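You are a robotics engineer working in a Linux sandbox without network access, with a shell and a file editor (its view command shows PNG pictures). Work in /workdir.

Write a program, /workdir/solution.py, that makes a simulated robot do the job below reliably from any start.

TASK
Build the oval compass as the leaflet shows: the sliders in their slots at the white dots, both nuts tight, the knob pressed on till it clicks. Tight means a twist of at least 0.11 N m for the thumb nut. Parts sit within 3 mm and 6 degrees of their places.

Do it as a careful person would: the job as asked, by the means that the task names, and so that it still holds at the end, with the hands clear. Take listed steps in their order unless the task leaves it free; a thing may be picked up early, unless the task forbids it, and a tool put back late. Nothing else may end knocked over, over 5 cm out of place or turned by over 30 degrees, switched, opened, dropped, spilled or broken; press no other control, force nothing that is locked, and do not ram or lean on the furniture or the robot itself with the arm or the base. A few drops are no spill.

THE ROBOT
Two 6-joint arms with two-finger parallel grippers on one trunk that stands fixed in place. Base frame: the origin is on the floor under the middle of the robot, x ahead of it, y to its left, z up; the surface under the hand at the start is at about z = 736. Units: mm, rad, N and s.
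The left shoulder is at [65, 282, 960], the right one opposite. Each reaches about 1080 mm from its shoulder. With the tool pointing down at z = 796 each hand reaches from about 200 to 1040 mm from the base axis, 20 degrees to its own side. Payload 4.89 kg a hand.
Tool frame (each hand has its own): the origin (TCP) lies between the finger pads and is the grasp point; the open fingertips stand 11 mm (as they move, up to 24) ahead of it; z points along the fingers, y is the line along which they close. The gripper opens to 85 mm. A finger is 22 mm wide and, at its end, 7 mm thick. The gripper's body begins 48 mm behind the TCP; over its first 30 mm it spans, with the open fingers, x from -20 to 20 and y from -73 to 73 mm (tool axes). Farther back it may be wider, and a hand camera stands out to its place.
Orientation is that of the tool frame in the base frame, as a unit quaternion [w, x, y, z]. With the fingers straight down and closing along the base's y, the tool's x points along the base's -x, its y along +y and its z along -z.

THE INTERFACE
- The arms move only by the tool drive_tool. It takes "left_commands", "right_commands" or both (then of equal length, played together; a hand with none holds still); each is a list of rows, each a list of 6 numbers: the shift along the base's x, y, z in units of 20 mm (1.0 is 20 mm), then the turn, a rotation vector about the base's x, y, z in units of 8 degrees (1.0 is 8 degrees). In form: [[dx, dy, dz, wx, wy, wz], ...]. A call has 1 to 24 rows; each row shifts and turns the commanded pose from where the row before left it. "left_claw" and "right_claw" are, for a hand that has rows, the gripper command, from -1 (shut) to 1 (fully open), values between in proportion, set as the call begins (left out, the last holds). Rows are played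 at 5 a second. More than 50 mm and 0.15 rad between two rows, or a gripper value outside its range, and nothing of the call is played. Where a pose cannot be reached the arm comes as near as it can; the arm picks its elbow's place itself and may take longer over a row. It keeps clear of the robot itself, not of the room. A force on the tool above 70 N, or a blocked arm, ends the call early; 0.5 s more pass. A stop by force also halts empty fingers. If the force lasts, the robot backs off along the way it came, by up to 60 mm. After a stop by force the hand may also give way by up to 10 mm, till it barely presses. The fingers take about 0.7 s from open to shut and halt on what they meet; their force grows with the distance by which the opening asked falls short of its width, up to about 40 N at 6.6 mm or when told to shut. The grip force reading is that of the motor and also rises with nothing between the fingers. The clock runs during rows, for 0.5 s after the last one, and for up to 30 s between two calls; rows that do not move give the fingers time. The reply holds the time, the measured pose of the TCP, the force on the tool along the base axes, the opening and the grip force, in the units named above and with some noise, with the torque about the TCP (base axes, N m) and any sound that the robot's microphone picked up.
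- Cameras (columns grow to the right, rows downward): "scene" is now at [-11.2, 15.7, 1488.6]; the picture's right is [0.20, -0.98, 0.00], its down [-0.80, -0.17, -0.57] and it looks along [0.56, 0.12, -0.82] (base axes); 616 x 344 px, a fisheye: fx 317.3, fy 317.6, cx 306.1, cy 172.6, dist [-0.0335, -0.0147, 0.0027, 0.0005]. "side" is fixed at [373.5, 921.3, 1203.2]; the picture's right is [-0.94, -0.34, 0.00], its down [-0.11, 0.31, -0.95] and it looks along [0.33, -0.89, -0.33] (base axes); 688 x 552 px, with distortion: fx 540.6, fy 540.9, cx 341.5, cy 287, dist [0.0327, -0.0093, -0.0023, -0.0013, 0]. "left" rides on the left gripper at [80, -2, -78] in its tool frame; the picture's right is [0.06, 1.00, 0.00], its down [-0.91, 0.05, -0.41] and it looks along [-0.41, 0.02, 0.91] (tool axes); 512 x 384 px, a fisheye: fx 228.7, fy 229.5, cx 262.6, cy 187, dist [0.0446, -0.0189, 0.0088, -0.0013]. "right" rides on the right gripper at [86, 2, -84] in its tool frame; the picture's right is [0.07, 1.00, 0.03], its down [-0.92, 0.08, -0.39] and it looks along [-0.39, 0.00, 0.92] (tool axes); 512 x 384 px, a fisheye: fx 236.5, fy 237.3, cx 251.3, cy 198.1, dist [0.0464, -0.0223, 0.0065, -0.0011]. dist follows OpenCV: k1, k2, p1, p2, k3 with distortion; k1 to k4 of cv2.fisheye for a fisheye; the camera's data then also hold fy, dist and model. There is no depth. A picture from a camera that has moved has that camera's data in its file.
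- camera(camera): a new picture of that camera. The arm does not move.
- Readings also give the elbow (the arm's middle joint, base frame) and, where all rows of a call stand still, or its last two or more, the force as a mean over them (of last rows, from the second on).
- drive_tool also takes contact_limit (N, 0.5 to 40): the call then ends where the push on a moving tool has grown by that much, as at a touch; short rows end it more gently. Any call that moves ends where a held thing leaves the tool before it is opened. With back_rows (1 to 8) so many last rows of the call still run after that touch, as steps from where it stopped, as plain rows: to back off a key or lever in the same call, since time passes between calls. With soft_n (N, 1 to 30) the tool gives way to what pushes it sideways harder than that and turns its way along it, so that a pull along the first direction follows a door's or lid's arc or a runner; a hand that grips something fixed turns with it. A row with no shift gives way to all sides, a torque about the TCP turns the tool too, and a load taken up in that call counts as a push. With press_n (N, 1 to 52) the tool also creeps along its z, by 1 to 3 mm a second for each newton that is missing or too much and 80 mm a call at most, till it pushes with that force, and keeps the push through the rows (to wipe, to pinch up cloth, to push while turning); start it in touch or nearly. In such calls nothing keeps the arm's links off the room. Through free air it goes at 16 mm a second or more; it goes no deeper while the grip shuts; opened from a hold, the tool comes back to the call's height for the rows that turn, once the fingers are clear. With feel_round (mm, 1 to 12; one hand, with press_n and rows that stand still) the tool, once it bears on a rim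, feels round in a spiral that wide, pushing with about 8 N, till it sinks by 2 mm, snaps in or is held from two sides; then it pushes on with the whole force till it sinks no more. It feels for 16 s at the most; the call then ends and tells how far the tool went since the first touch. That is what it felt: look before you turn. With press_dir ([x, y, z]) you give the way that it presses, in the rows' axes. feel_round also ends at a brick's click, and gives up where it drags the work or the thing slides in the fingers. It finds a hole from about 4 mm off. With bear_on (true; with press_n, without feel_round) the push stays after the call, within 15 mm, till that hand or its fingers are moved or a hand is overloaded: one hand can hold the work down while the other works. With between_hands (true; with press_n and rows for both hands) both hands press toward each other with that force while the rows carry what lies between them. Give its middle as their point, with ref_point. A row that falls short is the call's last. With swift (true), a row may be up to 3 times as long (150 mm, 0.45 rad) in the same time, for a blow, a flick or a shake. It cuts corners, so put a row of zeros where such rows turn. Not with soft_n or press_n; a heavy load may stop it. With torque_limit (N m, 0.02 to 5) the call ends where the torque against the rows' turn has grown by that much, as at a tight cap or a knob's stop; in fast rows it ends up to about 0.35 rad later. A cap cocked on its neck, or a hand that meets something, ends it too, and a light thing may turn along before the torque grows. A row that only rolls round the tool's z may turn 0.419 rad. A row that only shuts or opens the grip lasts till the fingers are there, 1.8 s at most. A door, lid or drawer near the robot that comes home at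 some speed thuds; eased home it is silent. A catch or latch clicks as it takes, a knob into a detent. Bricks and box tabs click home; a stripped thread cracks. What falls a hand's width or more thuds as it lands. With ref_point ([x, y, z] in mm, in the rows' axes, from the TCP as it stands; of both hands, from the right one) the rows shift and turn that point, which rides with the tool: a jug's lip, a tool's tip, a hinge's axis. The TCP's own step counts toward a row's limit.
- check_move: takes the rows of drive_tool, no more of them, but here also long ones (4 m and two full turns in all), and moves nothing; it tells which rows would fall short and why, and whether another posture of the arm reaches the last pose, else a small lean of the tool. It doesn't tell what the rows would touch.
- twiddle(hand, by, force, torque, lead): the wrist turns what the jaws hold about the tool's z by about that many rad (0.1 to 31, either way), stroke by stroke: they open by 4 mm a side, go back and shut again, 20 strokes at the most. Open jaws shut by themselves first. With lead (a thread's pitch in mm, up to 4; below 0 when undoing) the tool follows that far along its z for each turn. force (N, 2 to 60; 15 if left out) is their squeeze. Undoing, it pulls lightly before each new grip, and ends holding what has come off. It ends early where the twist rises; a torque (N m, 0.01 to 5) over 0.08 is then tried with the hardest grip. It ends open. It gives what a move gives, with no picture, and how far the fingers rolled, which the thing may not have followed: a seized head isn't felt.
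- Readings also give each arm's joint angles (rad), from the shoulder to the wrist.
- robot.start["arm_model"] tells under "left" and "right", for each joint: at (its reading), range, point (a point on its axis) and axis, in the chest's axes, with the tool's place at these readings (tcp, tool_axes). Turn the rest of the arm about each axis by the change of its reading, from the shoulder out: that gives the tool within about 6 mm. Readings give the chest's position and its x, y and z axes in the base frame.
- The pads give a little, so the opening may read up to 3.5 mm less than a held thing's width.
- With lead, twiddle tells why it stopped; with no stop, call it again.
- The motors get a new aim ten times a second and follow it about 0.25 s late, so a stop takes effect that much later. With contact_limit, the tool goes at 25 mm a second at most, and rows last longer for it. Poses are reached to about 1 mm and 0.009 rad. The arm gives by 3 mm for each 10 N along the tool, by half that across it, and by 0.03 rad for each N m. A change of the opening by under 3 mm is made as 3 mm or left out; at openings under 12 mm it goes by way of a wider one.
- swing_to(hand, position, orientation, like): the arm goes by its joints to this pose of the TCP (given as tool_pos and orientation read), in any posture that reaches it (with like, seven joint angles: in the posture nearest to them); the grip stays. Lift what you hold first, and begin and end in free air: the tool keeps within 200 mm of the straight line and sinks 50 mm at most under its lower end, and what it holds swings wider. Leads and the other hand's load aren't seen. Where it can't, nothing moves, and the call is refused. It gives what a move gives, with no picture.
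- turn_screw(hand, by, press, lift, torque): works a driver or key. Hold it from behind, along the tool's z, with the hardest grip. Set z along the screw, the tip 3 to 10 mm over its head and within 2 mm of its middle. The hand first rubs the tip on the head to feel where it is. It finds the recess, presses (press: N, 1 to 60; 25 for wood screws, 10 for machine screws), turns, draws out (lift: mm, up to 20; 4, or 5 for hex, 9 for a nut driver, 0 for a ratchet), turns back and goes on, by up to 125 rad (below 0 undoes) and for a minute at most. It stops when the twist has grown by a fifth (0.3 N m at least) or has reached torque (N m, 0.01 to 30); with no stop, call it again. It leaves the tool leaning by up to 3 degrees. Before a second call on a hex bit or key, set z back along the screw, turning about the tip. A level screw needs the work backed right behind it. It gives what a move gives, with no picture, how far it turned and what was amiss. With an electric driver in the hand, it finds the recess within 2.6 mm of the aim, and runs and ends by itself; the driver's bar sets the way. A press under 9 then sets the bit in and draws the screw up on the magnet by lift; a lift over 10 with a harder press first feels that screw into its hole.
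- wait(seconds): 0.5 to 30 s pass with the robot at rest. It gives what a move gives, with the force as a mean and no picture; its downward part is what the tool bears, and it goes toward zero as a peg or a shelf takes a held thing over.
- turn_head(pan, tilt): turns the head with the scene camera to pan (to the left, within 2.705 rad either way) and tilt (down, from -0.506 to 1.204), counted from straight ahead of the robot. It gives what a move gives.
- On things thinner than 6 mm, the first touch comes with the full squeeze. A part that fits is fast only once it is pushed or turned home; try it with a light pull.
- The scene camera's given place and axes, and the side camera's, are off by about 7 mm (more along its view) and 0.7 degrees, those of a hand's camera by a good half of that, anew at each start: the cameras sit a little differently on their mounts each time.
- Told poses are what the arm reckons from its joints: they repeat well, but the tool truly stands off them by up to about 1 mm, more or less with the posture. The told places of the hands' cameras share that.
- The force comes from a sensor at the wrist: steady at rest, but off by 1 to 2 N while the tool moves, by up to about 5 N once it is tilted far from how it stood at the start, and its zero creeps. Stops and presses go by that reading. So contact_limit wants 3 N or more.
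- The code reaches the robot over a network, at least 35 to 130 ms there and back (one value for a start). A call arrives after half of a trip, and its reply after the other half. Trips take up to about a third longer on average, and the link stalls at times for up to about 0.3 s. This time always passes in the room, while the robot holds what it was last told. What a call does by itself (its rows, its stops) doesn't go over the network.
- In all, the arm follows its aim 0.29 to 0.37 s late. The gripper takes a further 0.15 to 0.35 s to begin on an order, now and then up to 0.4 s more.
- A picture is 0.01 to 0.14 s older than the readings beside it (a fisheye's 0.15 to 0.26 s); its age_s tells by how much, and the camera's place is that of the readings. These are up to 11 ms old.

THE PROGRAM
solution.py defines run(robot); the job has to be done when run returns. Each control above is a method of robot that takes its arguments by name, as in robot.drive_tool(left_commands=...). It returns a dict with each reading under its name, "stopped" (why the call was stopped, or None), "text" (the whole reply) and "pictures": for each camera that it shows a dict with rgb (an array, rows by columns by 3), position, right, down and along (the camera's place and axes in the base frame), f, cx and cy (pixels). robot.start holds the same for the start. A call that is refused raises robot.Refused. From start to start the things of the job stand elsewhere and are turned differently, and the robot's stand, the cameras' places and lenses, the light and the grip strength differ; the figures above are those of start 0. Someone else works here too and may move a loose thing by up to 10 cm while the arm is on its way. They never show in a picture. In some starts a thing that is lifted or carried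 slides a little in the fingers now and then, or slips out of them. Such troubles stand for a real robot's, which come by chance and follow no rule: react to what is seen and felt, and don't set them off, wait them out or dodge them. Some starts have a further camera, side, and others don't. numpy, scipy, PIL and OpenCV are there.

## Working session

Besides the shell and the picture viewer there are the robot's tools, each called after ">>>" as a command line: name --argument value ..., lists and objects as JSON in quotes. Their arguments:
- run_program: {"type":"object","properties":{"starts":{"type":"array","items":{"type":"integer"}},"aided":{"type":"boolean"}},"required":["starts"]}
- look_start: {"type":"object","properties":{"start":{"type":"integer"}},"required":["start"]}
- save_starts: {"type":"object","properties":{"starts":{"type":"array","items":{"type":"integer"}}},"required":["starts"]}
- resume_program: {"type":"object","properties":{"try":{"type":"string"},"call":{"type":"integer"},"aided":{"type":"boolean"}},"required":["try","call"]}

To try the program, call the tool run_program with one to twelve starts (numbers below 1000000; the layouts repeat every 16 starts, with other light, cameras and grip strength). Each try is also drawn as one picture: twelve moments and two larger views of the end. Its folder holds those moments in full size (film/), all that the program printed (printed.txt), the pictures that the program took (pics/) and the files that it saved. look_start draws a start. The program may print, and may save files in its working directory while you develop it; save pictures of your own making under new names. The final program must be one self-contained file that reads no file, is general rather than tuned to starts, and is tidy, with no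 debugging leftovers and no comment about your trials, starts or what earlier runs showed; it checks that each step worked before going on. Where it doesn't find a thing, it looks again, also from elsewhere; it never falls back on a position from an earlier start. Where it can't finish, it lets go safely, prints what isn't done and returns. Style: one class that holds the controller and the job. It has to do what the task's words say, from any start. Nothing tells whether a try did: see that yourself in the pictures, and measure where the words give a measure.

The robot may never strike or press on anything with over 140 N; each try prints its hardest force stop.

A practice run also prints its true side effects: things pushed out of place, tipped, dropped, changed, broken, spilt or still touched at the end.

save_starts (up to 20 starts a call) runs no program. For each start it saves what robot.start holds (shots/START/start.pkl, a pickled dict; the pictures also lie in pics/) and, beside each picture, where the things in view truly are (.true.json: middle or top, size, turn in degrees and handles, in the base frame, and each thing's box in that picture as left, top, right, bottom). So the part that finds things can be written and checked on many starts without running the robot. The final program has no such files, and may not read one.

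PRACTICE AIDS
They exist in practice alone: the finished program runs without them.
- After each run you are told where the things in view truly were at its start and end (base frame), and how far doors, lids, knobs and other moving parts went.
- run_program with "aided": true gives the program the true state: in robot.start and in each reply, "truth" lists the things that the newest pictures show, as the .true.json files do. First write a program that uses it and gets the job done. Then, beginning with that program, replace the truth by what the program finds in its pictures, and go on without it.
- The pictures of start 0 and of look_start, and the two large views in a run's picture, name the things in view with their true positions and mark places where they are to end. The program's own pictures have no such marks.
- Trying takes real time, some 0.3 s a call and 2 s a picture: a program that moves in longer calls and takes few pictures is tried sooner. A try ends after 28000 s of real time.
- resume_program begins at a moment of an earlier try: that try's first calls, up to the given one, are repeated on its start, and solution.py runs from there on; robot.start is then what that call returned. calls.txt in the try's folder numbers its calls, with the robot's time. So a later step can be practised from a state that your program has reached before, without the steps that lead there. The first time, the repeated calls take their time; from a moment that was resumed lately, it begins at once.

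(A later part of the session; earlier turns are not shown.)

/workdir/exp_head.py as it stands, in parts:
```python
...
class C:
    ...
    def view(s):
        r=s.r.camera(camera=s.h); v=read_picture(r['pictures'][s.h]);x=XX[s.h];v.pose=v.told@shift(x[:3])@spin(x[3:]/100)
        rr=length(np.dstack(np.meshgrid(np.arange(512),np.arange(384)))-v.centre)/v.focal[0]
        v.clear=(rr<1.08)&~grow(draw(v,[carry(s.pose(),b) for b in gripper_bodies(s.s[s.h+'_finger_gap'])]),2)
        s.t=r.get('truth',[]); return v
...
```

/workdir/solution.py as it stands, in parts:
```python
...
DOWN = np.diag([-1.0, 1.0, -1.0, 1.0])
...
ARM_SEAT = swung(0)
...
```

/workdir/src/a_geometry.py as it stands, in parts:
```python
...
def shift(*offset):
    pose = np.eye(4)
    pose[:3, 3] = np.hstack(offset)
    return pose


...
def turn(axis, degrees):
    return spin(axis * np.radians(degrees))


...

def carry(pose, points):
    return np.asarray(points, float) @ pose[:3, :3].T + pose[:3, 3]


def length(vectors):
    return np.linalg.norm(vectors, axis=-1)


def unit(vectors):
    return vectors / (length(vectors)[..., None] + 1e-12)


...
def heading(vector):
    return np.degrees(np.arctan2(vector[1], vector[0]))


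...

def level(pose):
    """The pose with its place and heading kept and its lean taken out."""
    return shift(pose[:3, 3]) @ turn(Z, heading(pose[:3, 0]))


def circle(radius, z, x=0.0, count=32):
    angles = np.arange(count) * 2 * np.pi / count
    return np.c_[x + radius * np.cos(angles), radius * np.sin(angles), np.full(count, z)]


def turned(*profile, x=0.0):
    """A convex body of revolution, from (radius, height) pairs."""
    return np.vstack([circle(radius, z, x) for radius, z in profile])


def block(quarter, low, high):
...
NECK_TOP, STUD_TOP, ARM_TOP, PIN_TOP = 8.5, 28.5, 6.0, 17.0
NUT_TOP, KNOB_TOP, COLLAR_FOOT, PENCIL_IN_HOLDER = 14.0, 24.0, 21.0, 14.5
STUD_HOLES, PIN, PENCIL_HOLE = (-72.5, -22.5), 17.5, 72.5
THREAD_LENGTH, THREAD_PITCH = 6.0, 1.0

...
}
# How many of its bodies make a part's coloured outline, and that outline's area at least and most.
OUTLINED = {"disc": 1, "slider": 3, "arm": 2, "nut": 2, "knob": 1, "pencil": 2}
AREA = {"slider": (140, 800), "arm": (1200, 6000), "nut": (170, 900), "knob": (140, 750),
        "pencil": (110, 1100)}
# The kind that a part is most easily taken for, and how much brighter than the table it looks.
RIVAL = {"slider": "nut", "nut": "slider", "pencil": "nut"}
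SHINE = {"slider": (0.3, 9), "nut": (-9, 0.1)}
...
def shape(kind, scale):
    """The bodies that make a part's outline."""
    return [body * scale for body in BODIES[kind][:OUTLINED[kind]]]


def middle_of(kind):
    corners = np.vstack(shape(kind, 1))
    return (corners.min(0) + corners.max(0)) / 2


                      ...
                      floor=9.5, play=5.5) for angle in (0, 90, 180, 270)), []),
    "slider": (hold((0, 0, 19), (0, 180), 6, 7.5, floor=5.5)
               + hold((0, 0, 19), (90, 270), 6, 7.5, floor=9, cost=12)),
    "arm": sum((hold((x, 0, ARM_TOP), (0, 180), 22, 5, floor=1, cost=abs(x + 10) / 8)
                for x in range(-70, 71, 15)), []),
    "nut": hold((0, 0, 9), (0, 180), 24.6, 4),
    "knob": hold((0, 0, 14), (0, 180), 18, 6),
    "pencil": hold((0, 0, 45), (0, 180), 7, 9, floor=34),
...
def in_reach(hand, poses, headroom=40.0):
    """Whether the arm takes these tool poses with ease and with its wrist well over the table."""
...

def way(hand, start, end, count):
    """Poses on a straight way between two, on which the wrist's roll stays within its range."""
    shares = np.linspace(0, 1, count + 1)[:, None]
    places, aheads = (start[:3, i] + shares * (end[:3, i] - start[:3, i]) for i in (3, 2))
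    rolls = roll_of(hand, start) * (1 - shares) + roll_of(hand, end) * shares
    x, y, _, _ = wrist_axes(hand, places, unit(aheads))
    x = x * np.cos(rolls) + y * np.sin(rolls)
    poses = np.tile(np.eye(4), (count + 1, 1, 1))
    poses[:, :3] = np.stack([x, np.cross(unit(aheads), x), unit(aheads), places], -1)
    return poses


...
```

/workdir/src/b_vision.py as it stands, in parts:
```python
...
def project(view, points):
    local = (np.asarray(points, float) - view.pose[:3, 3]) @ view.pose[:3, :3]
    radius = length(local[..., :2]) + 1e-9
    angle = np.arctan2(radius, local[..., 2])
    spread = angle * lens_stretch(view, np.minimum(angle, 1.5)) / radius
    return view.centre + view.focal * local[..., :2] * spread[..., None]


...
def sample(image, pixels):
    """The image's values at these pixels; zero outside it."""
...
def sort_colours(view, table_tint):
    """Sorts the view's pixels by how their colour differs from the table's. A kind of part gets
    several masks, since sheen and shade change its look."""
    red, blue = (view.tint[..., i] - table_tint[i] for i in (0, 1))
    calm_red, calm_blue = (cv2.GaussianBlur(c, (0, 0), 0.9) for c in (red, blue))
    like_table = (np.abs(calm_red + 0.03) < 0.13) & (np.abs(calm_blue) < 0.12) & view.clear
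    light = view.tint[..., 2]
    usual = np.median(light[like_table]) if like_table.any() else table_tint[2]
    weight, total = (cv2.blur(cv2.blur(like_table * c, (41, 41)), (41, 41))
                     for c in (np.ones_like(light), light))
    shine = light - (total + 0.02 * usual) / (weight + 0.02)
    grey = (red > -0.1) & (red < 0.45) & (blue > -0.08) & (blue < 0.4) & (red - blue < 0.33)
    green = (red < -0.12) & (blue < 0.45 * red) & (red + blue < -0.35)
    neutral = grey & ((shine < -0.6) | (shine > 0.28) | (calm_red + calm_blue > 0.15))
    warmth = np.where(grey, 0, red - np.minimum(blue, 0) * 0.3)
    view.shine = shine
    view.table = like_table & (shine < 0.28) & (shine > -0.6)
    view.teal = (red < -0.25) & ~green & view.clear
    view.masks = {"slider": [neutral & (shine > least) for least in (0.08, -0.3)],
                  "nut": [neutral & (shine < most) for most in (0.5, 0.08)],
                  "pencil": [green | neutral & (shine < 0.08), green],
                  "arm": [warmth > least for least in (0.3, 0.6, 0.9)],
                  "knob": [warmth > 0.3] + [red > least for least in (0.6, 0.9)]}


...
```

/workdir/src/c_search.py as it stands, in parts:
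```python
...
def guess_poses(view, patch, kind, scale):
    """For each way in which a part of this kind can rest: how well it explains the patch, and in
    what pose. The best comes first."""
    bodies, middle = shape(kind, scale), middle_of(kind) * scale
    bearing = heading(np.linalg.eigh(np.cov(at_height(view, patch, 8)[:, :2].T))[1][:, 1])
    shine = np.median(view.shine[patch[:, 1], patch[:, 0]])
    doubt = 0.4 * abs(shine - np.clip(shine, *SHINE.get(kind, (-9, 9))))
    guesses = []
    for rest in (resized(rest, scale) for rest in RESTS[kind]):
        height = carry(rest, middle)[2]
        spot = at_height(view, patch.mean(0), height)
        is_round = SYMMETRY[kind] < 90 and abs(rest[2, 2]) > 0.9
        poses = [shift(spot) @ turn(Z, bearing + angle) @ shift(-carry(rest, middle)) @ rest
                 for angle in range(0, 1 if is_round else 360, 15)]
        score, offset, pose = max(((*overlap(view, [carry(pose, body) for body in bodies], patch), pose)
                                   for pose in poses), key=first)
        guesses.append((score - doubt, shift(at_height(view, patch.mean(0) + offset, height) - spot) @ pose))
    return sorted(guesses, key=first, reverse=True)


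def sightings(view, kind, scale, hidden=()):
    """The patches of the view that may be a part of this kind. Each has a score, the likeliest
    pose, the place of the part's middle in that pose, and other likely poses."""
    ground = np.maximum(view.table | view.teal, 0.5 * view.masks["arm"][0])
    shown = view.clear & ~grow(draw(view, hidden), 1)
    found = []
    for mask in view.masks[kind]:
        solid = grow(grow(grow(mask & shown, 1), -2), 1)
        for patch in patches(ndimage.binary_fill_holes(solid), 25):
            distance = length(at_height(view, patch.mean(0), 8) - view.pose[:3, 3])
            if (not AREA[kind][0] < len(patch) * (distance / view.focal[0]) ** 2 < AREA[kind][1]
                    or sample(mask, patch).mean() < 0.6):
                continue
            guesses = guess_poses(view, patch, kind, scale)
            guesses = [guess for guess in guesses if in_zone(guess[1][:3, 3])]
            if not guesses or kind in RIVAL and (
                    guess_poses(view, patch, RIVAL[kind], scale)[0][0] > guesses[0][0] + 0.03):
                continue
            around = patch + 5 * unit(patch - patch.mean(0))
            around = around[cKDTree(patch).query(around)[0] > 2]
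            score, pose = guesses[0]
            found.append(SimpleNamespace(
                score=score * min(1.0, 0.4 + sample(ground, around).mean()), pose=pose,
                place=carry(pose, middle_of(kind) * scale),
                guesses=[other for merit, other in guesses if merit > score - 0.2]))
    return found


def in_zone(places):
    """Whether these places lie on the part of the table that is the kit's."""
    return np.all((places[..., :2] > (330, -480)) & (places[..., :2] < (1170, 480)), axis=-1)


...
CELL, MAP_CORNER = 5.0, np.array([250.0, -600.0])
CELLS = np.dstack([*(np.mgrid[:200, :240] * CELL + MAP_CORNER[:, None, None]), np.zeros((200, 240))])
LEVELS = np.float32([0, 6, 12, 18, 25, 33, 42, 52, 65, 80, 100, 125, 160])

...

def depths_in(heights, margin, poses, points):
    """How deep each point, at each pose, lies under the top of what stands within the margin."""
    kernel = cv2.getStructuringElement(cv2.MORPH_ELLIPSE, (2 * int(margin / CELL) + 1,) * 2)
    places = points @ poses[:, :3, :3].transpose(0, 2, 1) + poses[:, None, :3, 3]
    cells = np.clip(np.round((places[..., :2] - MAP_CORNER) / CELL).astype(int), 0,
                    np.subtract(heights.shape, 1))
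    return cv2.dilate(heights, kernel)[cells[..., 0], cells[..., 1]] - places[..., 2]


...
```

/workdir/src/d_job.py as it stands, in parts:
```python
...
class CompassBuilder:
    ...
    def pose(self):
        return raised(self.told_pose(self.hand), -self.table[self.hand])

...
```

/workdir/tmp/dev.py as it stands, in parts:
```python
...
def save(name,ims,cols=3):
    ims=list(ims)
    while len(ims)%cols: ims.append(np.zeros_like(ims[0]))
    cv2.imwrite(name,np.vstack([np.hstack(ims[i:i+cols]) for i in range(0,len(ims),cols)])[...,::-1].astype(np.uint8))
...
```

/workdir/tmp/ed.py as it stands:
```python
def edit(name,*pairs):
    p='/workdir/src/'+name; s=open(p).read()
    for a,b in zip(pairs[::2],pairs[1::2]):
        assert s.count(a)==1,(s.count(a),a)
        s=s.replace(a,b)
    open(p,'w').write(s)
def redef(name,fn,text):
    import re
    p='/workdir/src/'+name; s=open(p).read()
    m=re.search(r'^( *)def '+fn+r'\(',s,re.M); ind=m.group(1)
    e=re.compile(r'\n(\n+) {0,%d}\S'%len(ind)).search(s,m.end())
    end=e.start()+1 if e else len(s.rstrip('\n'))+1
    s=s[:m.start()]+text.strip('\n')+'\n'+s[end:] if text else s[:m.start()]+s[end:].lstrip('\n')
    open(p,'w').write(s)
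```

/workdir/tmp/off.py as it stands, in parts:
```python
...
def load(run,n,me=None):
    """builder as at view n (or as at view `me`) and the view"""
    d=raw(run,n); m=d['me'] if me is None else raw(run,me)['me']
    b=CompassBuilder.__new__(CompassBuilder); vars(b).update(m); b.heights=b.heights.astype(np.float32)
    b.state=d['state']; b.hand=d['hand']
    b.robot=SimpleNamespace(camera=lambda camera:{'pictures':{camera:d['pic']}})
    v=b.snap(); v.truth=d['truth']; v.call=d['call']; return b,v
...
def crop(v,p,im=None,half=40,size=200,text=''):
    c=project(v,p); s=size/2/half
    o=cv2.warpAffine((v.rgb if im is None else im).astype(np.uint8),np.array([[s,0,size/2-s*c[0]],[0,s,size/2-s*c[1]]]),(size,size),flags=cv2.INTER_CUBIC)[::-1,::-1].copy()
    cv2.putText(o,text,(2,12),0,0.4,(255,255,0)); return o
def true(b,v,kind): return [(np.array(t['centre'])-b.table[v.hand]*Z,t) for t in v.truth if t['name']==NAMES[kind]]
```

```bash
cd /workdir && cat tmp/list.py; cat tmp/dev.py | head -40; ls shots; python tmp/list.py 0 1 | cut -c1-200
```

```text
import json,glob,pickle,sys
for s in map(int,sys.argv[1:]):
    st=pickle.load(open(f'shots/{s}/start.pkl','rb'))
    print('==',s,st['left_tool_pos'],st['right_tool_pos'],st['head pan, tilt'],list(st['pictures']))
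    seen={}
    for f in glob.glob(f'shots/{s}/pics/*.true.json'):
        for t in json.load(open(f))['things']:
            seen[(t['name'],tuple(t['centre']))]=t
    for k in sorted(seen):
        t=seen[k]
        if t['name'] in('stem cap','lead tube'):continue
        print('  ',t['name'],t['centre'],t['size'],t['yaw'],t['tilt'],t['foot_top_z'],{a:b for a,b in t.items() if a not in('name','centre','size','yaw','tilt','foot_top_z','box')} or '')
import sys,glob,pickle,json,os
src=''.join(open(f).read() for f in sorted(glob.glob('/workdir/src/[a-y]_*.py')))
exec(compile(src,'sol','exec'))
def q2T(p,q):
    T=shift(p);T[:3,:3]=Rotation.from_quat([q[1],q[2],q[3],q[0]]).as_matrix();return T
def save(name,ims,cols=3):
    ims=list(ims)
    while len(ims)%cols: ims.append(np.zeros_like(ims[0]))
    cv2.imwrite(name,np.vstack([np.hstack(ims[i:i+cols]) for i in range(0,len(ims),cols)])[...,::-1].astype(np.uint8))
PAL=dict(table=(40,70,40),light=(255,255,255),dark=(140,60,200),green=(0,255,0),teal=(0,200,220),warm=(255,130,0))
def classes(v):
    im=np.zeros(v.rgb.shape,np.uint8);im[v.clear]=110
    for k,c in PAL.items(): im[v.masks[k]]=c
    return im
def overlay(v,bodies,pose,holes=(),size=300,half=None):
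    placed=[carry(pose,b) for b in bodies]
    _,px,_,_=outline(v,placed,[carry(pose,h) for h in holes],1.0)
    c=(px.min(0)+px.max(0))/2; half=half or np.ptp(px,axis=0).max()/2+10; s=size/2/half
    M=np.array([[s,0,size/2-s*c[0]],[0,s,size/2-s*c[1]]])
    im=v.rgb.copy(); im[grow(v.clear,1)&~v.clear]=(0,0,255)
    im=cv2.warpAffine(im,M,(size,size),flags=cv2.INTER_CUBIC).clip(0,255).astype(np.uint8)
    for p in px*s+M[:,2]: cv2.circle(im,tuple(np.round(p).astype(int)),1,(255,0,255),-1)
    return im[::-1,::-1].copy()
0
1
10
11
12
13
14
15
16
160002
17
18
19
2
20
21
22
23
24
25
26
27
28
29
3
30
31
32
4
48
5
6
7
8
9
999999
== 0 [688.7, 306.9, 1029.0] [607.9, -169.2, 986.5] [0.206, 0.965] ['scene', 'right', 'left', 'side']
   arm rest [786.0, 323.0, 744.0] [65.0, 215.0, 17.0] -80.0 0 [735.0, 753.0] 
   collared pencil [904.0, 25.0, 792.0] [17.0, 17.0, 81.0] -118.0 0 [751.0, 833.0] 
   drawing arm [604.0, 100.0, 745.0] [180.0, 23.0, 18.0] -100.0 0 [735.0, 754.0] 
   guide knob [686.0, 127.0, 745.0] [19.0, 19.0, 26.0] -164.0 90 [735.0, 755.0] 
   peg block [739.0, 513.0, 747.0] [110.0, 90.0, 24.0] -87.0 0 [735.0, 759.0] 
   set case [726.0, -381.0, 740.0] [58.0, 160.0, 10.0] -89.0 0 [735.0, 745.0] 
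   slotted disc [915.0, 199.0, 744.0] [166.0, 166.0, 17.0] -2.0 0 [736.0, 753.0] 
   stud slider [506.0, 56.0, 751.0] [30.0, 17.0, 30.0] 107.0 0 [735.0, 766.0] 
   stud slider [778.0, 159.0, 751.0] [30.0, 17.0, 30.0] -134.0 0 [735.0, 766.0] 
   thumb nut [631.0, -87.0, 743.0] [27.0, 27.0, 15.0] -121.0 0 [735.0, 750.0] 
   thumb nut [817.0, -25.0, 743.0] [27.0, 27.0, 15.0] 115.0 0 [735.0, 750.0] 
== 1 [609.9, 362.4, 986.1] [553.3, -89.7, 1056.4] [0.232, 0.785] ['scene', 'right', 'left', 'side']
   arm rest [683.0, 425.0, 745.0] [59.0, 196.0, 17.0] -53.0 0 [736.0, 753.0] 
   collared pencil [931.0, 15.0, 791.0] [17.0, 17.0, 79.0] -58.0 0 [752.0, 830.0] 
   drawing arm [611.0, 103.0, 745.0] [175.0, 23.0, 18.0] -84.0 0 [736.0, 754.0] 
   guide knob [787.0, 79.0, 746.0] [19.0, 19.0, 25.0] -45.0 90 [736.0, 755.0] 
   peg block [640.0, 579.0, 748.0] [110.0, 90.0, 24.0] -84.0 0 [736.0, 760.0] 
   slotted disc [811.0, 299.0, 745.0] [161.0, 161.0, 17.0] 167.0 0 [736.0, 753.0] 
   stud slider [670.0, 244.0, 751.0] [29.0, 17.0, 29.0] 150.0 0 [736.0, 766.0] 
   stud slider [674.0, -80.0, 751.0] [29.0, 17.0, 29.0] 0.0 0 [736.0, 766.0] 
   thumb nut [730.0, 70.0, 744.0] [26.0, 26.0, 14.0] -17.0 0 [736.0, 751.0] 
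   thumb nut [898.0, 117.0, 744.0] [26.0, 26.0, 14.0] 171.0 0 [736.0, 751.0] 
```

View /workdir/start0/pics/000_scene.png

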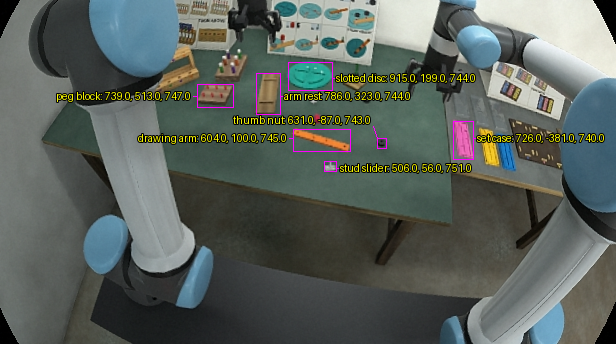

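```bash
cd /workdir && cat > tmp/lay.py <<'E'
exec(open('tmp/dev.py').read())
ims=[]
col={'slotted disc':(0,200,220),'stud slider':(255,255,255),'drawing arm':(255,130,0),'thumb nut':(160,80,220),'guide knob':(255,0,0),'collared pencil':(0,255,0)}
for s in range(16):
    seen={}
    for S in (s,):
      for f in glob.glob(f'shots/{S}/pics/*.true.json'):
        for t in json.load(open(f))['things']: seen[(t['name'],tuple(t['centre']))]=t
    im=np.zeros((320,400,3),np.uint8)
    px=lambda p:np.round(np.c_[(550-p[:,1])*0.4,(1180-p[:,0])*0.4]).astype(np.int32)
    g=np.array([shift(x,y,60)@DOWN for x in range(380,1180,5) for y in range(-450,550,5)])
    r=in_reach('left',g).astype(int)+in_reach('right',g)
    for p,k in zip(px(g[:,:2,3]),r): cv2.rectangle(im,tuple(p-1),tuple(p+1),(20*int(k),)*3,-1)
    for t in seen.values():
        T=shift(t['centre'])@turn(Z,t['yaw']); a,b,_=np.array(t['size'])/2
        c=circle(a,0) if 'disc' in t['name'] else np.array([(a,b,0),(-a,b,0),(-a,-b,0),(a,-b,0)])
        cv2.polylines(im,[px(carry(T,c))],True,col.get(t['name'],(150,150,100)),1)
        if t['name']=='slotted disc':
            cv2.polylines(im,[px(carry(T@ARM_SEAT,[(-84,0,0),(84,0,0)]))],False,(255,255,0),1)
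    cv2.putText(im,str(s),(4,20),0,0.7,(255,255,255)); im[0]=im[:,0]=255
    ims.append(im)
save('tmp/lay.png',ims,4)
E
python tmp/lay.py
```

```text
(no output)
```

View /workdir/tmp/lay.png

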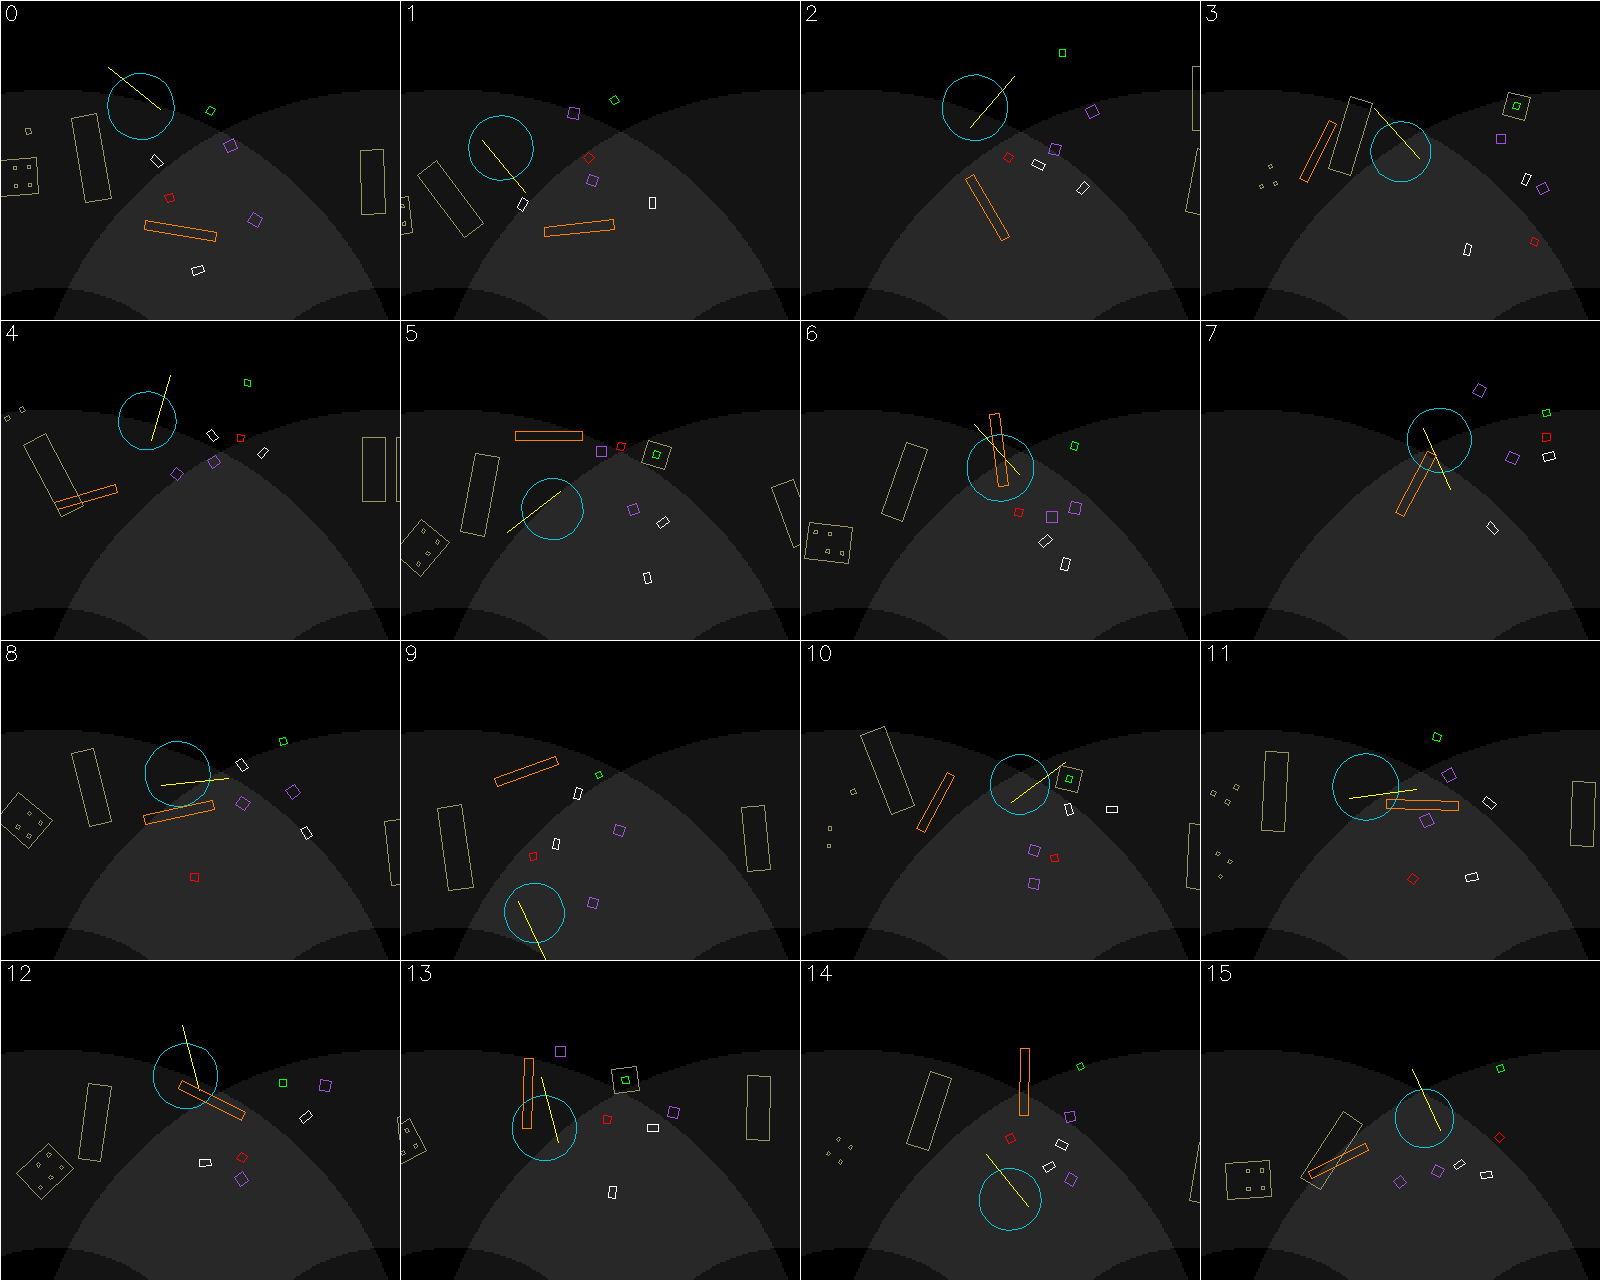

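```bash
cd /workdir && ls runs/021_start3 | grep -v pkl; for s in 3 5 6 7 0; do echo == $s; grep -E -B2 "^ *[0-9]+ +[0-9]+ +insert" runs/021_start$s/log.txt | grep -E "probe|drive" | sed -E 's/ +/ /g; s/stopped in row.*/STOP/' | cut -c1-150 | paste - - | sed -E 's/.*F (\[[^]]*\]).*gap ([0-9.]+) ?(STOP)?.*probe \((<[^>]*>).*-> (.*)/\1 gap \2 \3 \4 left \5/'; done
```

```text
calls.txt
film
film.png
log.txt
pics
printed.txt
solution.py
== 3
[-1.4, 0.4, 0.8] gap 5.1 STOP <[670.3 -60. 40.1] h-120.0 t180.0> left 3.21 
[-0.6, -0.4, 1.4] gap 5.1 STOP <[764.4 -35. 39.8] h150.0 t180.0> left 3.04 
[-0.2, 0.3, 0.8] gap 21.1 STOP <[701. -27. 38.6] h-156.5 t180.0> left 2.92 
[-0.7, -0.3, 1.6] gap 23.7 STOP <[685. -34.6 54.2] h-156.4 t180.0> left 2.76 
[-0.6, -0.2, 1.3] gap 24.0 STOP <[727.2 -11. 53.2] h-151.3 t180.0> left 2.89 
[-0.6, 0.2, 2.2] gap 17.3 STOP <[759.1 10.4 51.2] h-164.2 t180.0> left 3.88 
[-0.8, -0.3, 2.7] gap 6.7  <[804.7 38.6 56.8] h-163.8 t180.0> left 1.22 
== 5
[0.4, 0.5, 1.0] gap 5.7 STOP <[749.7 123.5 40.4] h-179.7 t180.0> left 3.26 
[0.7, 0.4, 1.2] gap 5.7 STOP <[679.2 193.2 40.7] h-89.6 t180.0> left 3.00 
[-0.5, -0.6, 0.9] gap 21.6 STOP <[670.2 160.5 39.3] h143.4 t180.0> left 3.10 
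[-0.2, 1.0, 1.1] gap 24.3 STOP <[719.3 121. 53.5] h171.6 t180.0> left 10.29 
[-0.3, 0.7, 1.1] gap 24.3 STOP <[720.4 121. 54.1] h171.7 t180.0> left 10.10 
[0.1, 0.7, 0.5] gap 24.3 STOP <[720.1 122.6 53.5] h171.8 t180.0> left 2.57 
[-0.2, 0.1, 1.1] gap 23.7 STOP <[722.6 172. 53. ] h-125.8 t180.0> left 2.73 
[-0.6, -0.4, 1.1] gap 17.7 STOP <[728.7 212.5 51.4] h-111.5 t180.0> left 3.68 
[0.1, 0.9, -0.1] gap 6.9  <[731.9 261. 59.2] h-127.1 t158.0> left 1.74 
== 6
[0.1, 0.2, 1.9] gap 6.0 STOP <[ 490.1 -315.9 42.7] h59.2 t180.0> left 2.84 
[0.3, 0.2, 1.0] gap 6.0 STOP <[ 594.8 -289.1 42.8] h149.2 t180.0> left 2.96 
[0.7, 0.6, 1.9] gap 23.6 STOP <[ 569.6 -260.8 39.7] h-157.0 t180.0> left 3.24 
[0.1, 0.0, 0.5] gap 26.4 STOP <[ 505.4 -288.4 57.3] h-173.4 t180.0> left 10.23 
[0.1, 0.2, 1.2] gap 26.4 STOP <[ 505.7 -288.2 57.2] h-173.7 t180.0> left 9.98 
[0.1, -0.1, 1.6] gap 26.8 STOP <[ 506. -287.1 57.3] h-173.6 t180.0> left 2.70 
[0.1, -0.5, 1.5] gap 26.0 STOP <[ 556.8 -267.6 57.1] h-174.1 t180.0> left 2.55 
[0.3, -0.2, 2.7] gap 19.2 STOP <[ 596. -250.8 54.8] h-172.9 t180.0> left 3.64 
[-0.2, -0.4, 1.6] gap 6.8 STOP <[ 650.2 -229. 62.3] h-173.0 t180.0> left 0.94 
== 7
[-0.5, 0.0, 1.0] gap 5.5 STOP <[655.4 199.5 41.4] h-89.7 t180.0> left 2.84 
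[-0.2, 0.3, 0.9] gap 5.5 STOP <[573.3 102.5 42. ] h-7.9 t180.0> left 2.68 
[-0.7, -0.1, 0.1] gap 22.3 STOP <[648.8 109. 39.5] h-127.2 t180.0> left 4.10 
== 0
[0.3, 0.4, 1.2] gap 6.0 STOP <[743.3 -65.9 42.6] h120.5 t180.0> left 3.06 
[0.6, 0.2, 1.3] gap 6.0 STOP <[769.5 39.1 42.9] h-149.1 t180.0> left 2.78 
[-0.3, 1.0, 2.9] gap 23.2  <[733.8 29.2 40.7] h-95.8 t180.0> left 2.63 
[0.2, 0.4, 1.8] gap 25.9 STOP <[725. -40.6 57. ] h156.9 t180.0> left 11.26 
[0.5, 0.6, 1.6] gap 25.9 STOP <[724.9 -40.7 56.7] h157.1 t180.0> left 11.37 
[0.4, 0.2, 1.4] gap 25.9 STOP <[725.3 -40.8 56.9] h157.4 t180.0> left 9.67 
[0.4, 0.8, 1.0] gap 25.6 STOP <[725.7 -45.8 57.3] h158.8 t180.0> left 11.29 
[0.3, 0.4, 0.5] gap 25.6 STOP <[724.8 -45.5 57. ] h158.8 t180.0> left 10.98 
[0.0, 0.6, 1.0] gap 26.4 STOP <[725.4 -43.5 56.6] h158.8 t180.0> left 4.27 
```

```bash
cd /workdir && cat > tmp/t5.py <<'E'
exec(open('tmp/off.py').read())
import re
ims=[]
for run in ['021_start%d'%i for i in (3,5,6)]:
    log=open(f'runs/{run}/log.txt').read()
    for kind in('knob','pencil'):
      for a,c in re.findall(r'measure \(%s, \(v(\d+), v(\d+)'%kind,log)[:2 if kind=='knob' else 1]:
        for n in (a,c):
            b,v=load(run,int(n)); t=true(b,v,kind)
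            if t: ims.append(crop(v,t[0][0],half=36 if kind=='knob' else 60,text=f'{run[-1]} v{n}'))
save('tmp/o.png',ims,6)
E
python tmp/t5.py
```

```text
(no output)
```

View /workdir/tmp/o.png

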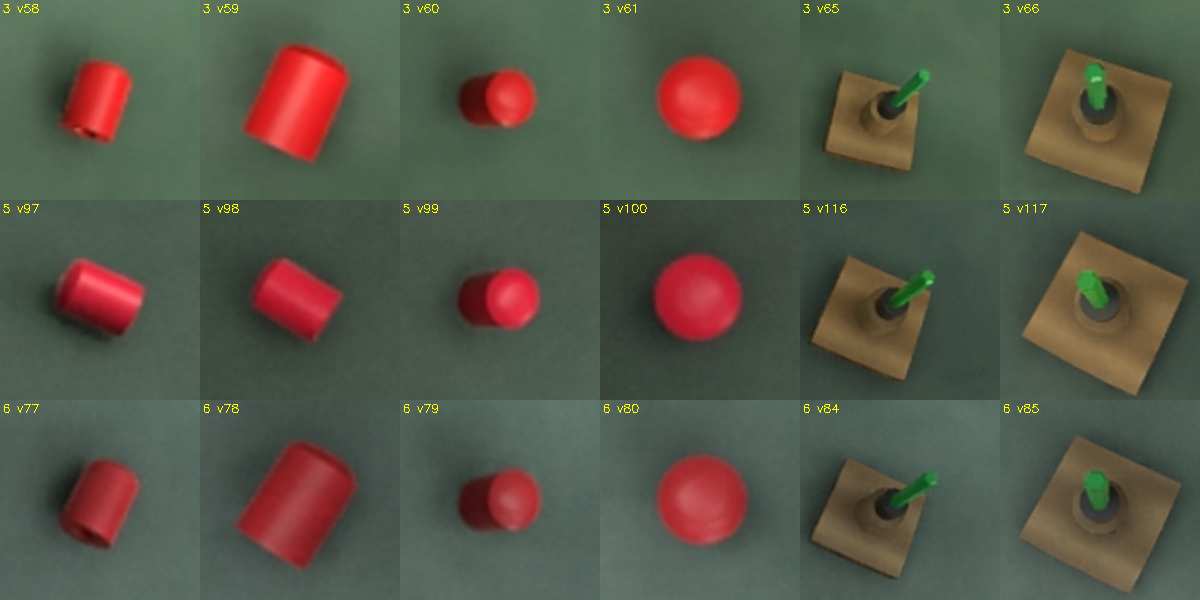

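```bash
cd /workdir && cp -r src tmp/src_before_rewrite && cat > tmp/e.py <<'E'
exec(open('tmp/ed.py').read())
edit('a_geometry.py',
'''NUT_TOP, KNOB_TOP, COLLAR_FOOT, PENCIL_IN_HOLDER = 14.0, 24.0, 21.0, 14.5
''','''NUT_TOP, KNOB_TOP, COLLAR_FOOT, PENCIL_IN_HOLDER = 14.0, 24.0, 21.0, 14.5
STUD_WIDTH, NUT_WIDTH, KNOB_WIDTH = 6.0, 24.6, 18.0
''',
'''        "pencil": (110, 1100)}''','''        "pencil": (60, 1100)}''',
'''RIVAL = {"slider": "nut", "nut": "slider", "pencil": "nut"}''','''RIVAL = {"slider": "nut", "nut": "slider"}''',
'''def middle_of(kind):
    corners = np.vstack(shape(kind, 1))
''','''def coloured(kind, scale):
    """The bodies that have the colour by which a part is told."""
    return [turned((4.2, 33), (4.2, 76)) * scale] if kind == "pencil" else shape(kind, scale)


def middle_of(kind):
    corners = np.vstack(coloured(kind, 1))
''',
'''# How many of its bodies make a part's coloured outline, and that outline's area at least and most.''',
'''# How many of its bodies make a part's outline, and the least and most area that its colour covers.''',
'''(0, 180), 6, 7.5, floor=5.5)''','''(0, 180), STUD_WIDTH, 7.5, floor=5.5)''',
'''(90, 270), 6, 7.5''','''(90, 270), STUD_WIDTH, 7.5''',
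'''(0, 180), 24.6, 4)''','''(0, 180), NUT_WIDTH, 4)''',
'''(0, 180), 18, 6)''','''(0, 180), KNOB_WIDTH, 6)''',
'''def way(hand,''','''def reaches_down(hand, places):
    """Whether the hand can work at these places with its fingers straight down."""
    poses = np.tile(DOWN, np.shape(places)[:-1] + (1, 1))
    poses[..., :3, 3] = places * (X + Y) + 60 * Z
    return in_reach(hand, poses)


def way(hand,''',
'''def carry(pose, points):
    return np.asarray(points, float) @ pose[:3, :3].T + pose[:3, 3]
''','''def carry(pose, points):
    return np.asarray(points, float) @ pose[:3, :3].T + pose[:3, 3]


def carry_each(poses, points):
    return np.asarray(points, float) @ poses[:, :3, :3].transpose(0, 2, 1) + poses[:, None, :3, 3]
''',
'''def level(pose):
    """The pose with its place and heading kept and its lean taken out."""
    return shift(pose[:3, 3]) @ turn(Z, heading(pose[:3, 0]))
''','''def level(pose):
    """The pose with its place and heading kept and its lean taken out."""
    return shift(pose[:3, 3]) @ turn(Z, heading(pose[:3, 0]))


def twists(step):
    return np.array([turn(Z, angle) for angle in range(0, 360, step)])


def passing_distance(points, start, ends):
    """How near, seen from above, each line from the start to one of the ends comes to the points."""
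    lines, offsets = (ends - start)[..., None, :2], (points - start[..., None, :])[..., :2]
    shares = np.clip(np.sum(offsets * lines, -1) / (np.sum(lines ** 2, -1) + 1e-9), 0, 1)
    return length(offsets - shares[..., None] * lines).min(-1)
''')
edit('b_vision.py',
'''"pencil": [green | neutral & (shine < 0.08), green],''','''"pencil": [green],''',
'''"knob": [warmth > 0.3] + [red > least for least in (0.6, 0.9)]}''','''"knob": [red > 0.6, red > 0.9, red + blue > 0.6]}''')
edit('c_search.py',
'''bodies, middle = shape(kind, scale), middle_of(kind) * scale''','''bodies, middle = coloured(kind, scale), middle_of(kind) * scale''',
'''    """The patches of the view that may be a part of this kind. Each has a score, the likeliest
    pose, the place of the part's middle in that pose, and other likely poses."""''',
'''    """The ways in which patches of the view may be a part of this kind. Each has a score, a pose,
    the place of the part's middle in that pose, and all poses that are likely for its patch."""''',
'''            score, pose = guesses[0]
            found.append(SimpleNamespace(
                score=score * min(1.0, 0.4 + sample(ground, around).mean()), pose=pose,
                place=carry(pose, middle_of(kind) * scale),
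                guesses=[other for merit, other in guesses if merit > score - 0.2]))
''','''            apart = min(1.0, 0.4 + sample(ground, around).mean())
            guesses = [guess for guess in guesses if guess[0] > guesses[0][0] - 0.2]
            found += [SimpleNamespace(score=apart * score + 0.04 * (pose[2, 2] > 0.9), pose=pose,
                                      place=carry(pose, middle_of(kind) * scale),
                                      guesses=[other for _, other in guesses]) for score, pose in guesses]
''',
'''def in_zone(places):''','''def bore_evidence(view, pose, scale):
    """Above zero where a knob in this pose shows a dark bore in its foot, below where in its top."""
    facing = unit(view.pose[:3, 3] - pose[:3, 3]) @ pose[:3, 2]
    rings = [carry(pose, circle(radius, KNOB_TOP * (facing > 0)) * scale) for radius in (1.2, 5)]
    middle, around = sample(view.tint[..., 2], project(view, np.array(rings))).mean(1)
    return -facing * max(around - middle, 0)


def in_zone(places):''',
'''100, 125, 160])''','''100, 125, 160, 200, 320])''')
redef('c_search.py','depths_in','''
def tops(heights, margin, places):
    """The height of what stands within the margin of each of these places."""
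    kernel = cv2.getStructuringElement(cv2.MORPH_ELLIPSE, (2 * int(margin / CELL) + 1,) * 2)
    cells = np.clip(np.round((places[..., :2] - MAP_CORNER) / CELL).astype(int), 0,
                    np.subtract(heights.shape, 1))
    return cv2.dilate(heights, kernel)[cells[..., 0], cells[..., 1]]


def depths_in(heights, margin, poses, points):
    """How deep each point, at each pose, lies under the top of what stands within the margin."""
    places = carry_each(poses, points)
    return tops(heights, margin, places) - places[..., 2]


def detour(heights, margin, places):
    """Shifts that bend a line of places so that it passes over less of what stands on the table."""
    shares = np.linspace(0, 1, len(places))
    aside = unit(np.cross(Z, places[-1] - places[0]))
    bends = np.array([np.interp(shares, (0, peak, 1), (0, size, 0))[:, None] * aside
                      for peak in (0.2, 0.5, 0.8) for size in range(-150, 151, 15)])
    lengths = length(np.diff(places + bends, axis=1)).sum(1)
    return bends[np.argmin(lengths * (8 + tops(heights, margin, places + bends).mean(1)))]
''')
E
python tmp/e.py && sed -n 175,260p src/c_search.py
```

```text
    return lens.pose, fit.x[6:].reshape(-1, 3)[sure], good.mean()


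# ---------------------------------------------------------------- room to move

CELL, MAP_CORNER = 5.0, np.array([250.0, -600.0])
CELLS = np.dstack([*(np.mgrid[:200, :240] * CELL + MAP_CORNER[:, None, None]), np.zeros((200, 240))])
LEVELS = np.float32([0, 6, 12, 18, 25, 33, 42, 52, 65, 80, 100, 125, 160, 200, 320])


def heights_seen(view, known):
    """How high things other than the `known` bodies can at most stand on each cell of the table:
    where a line of sight ends on the bare table, there is nothing on it."""
    bare = grow(grow(view.table | grow(draw(view, known), 4) & view.clear, 1), -3)
    free = sample(bare, project(view, CELLS + LEVELS[:, None, None, None] * Z)) > 0.5
    free[-1] = True
    return LEVELS[free.argmax(0)]


def with_bodies(heights, bodies):
    heights = heights.copy()
    for body in bodies:
        corners = np.round((body[:, :2] - MAP_CORNER)[:, ::-1] / CELL * 8).astype(np.int32)
        covered = cv2.fillConvexPoly(np.zeros_like(heights), cv2.convexHull(corners), 1, shift=3)
        heights = np.maximum(heights, covered * np.float32(body[:, 2].max()))
    return heights


def tops(heights, margin, places):
    """The height of what stands within the margin of each of these places."""
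    kernel = cv2.getStructuringElement(cv2.MORPH_ELLIPSE, (2 * int(margin / CELL) + 1,) * 2)
    cells = np.clip(np.round((places[..., :2] - MAP_CORNER) / CELL).astype(int), 0,
                    np.subtract(heights.shape, 1))
    return cv2.dilate(heights, kernel)[cells[..., 0], cells[..., 1]]


def depths_in(heights, margin, poses, points):
    """How deep each point, at each pose, lies under the top of what stands within the margin."""
    places = carry_each(poses, points)
    return tops(heights, margin, places) - places[..., 2]


def detour(heights, margin, places):
    """Shifts that bend a line of places so that it passes over less of what stands on the table."""
    shares = np.linspace(0, 1, len(places))
    aside = unit(np.cross(Z, places[-1] - places[0]))
    bends = np.array([np.interp(shares, (0, peak, 1), (0, size, 0))[:, None] * aside
                      for peak in (0.2, 0.5, 0.8) for size in range(-150, 151, 15)])
    lengths = length(np.diff(places + bends, axis=1)).sum(1)
    return bends[np.argmin(lengths * (8 + tops(heights, margin, places + bends).mean(1)))]


def crowding(heights, poses, points, margins=(0, 10, 20)):
    """A cost for each pose that grows the nearer its points come to what stands on the table."""
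    return sum(weight * length(np.clip(depths_in(heights, margin, poses, points), 0, 15))
               for margin, weight in zip(margins, (1.0, 0.25, 0.08)))
```

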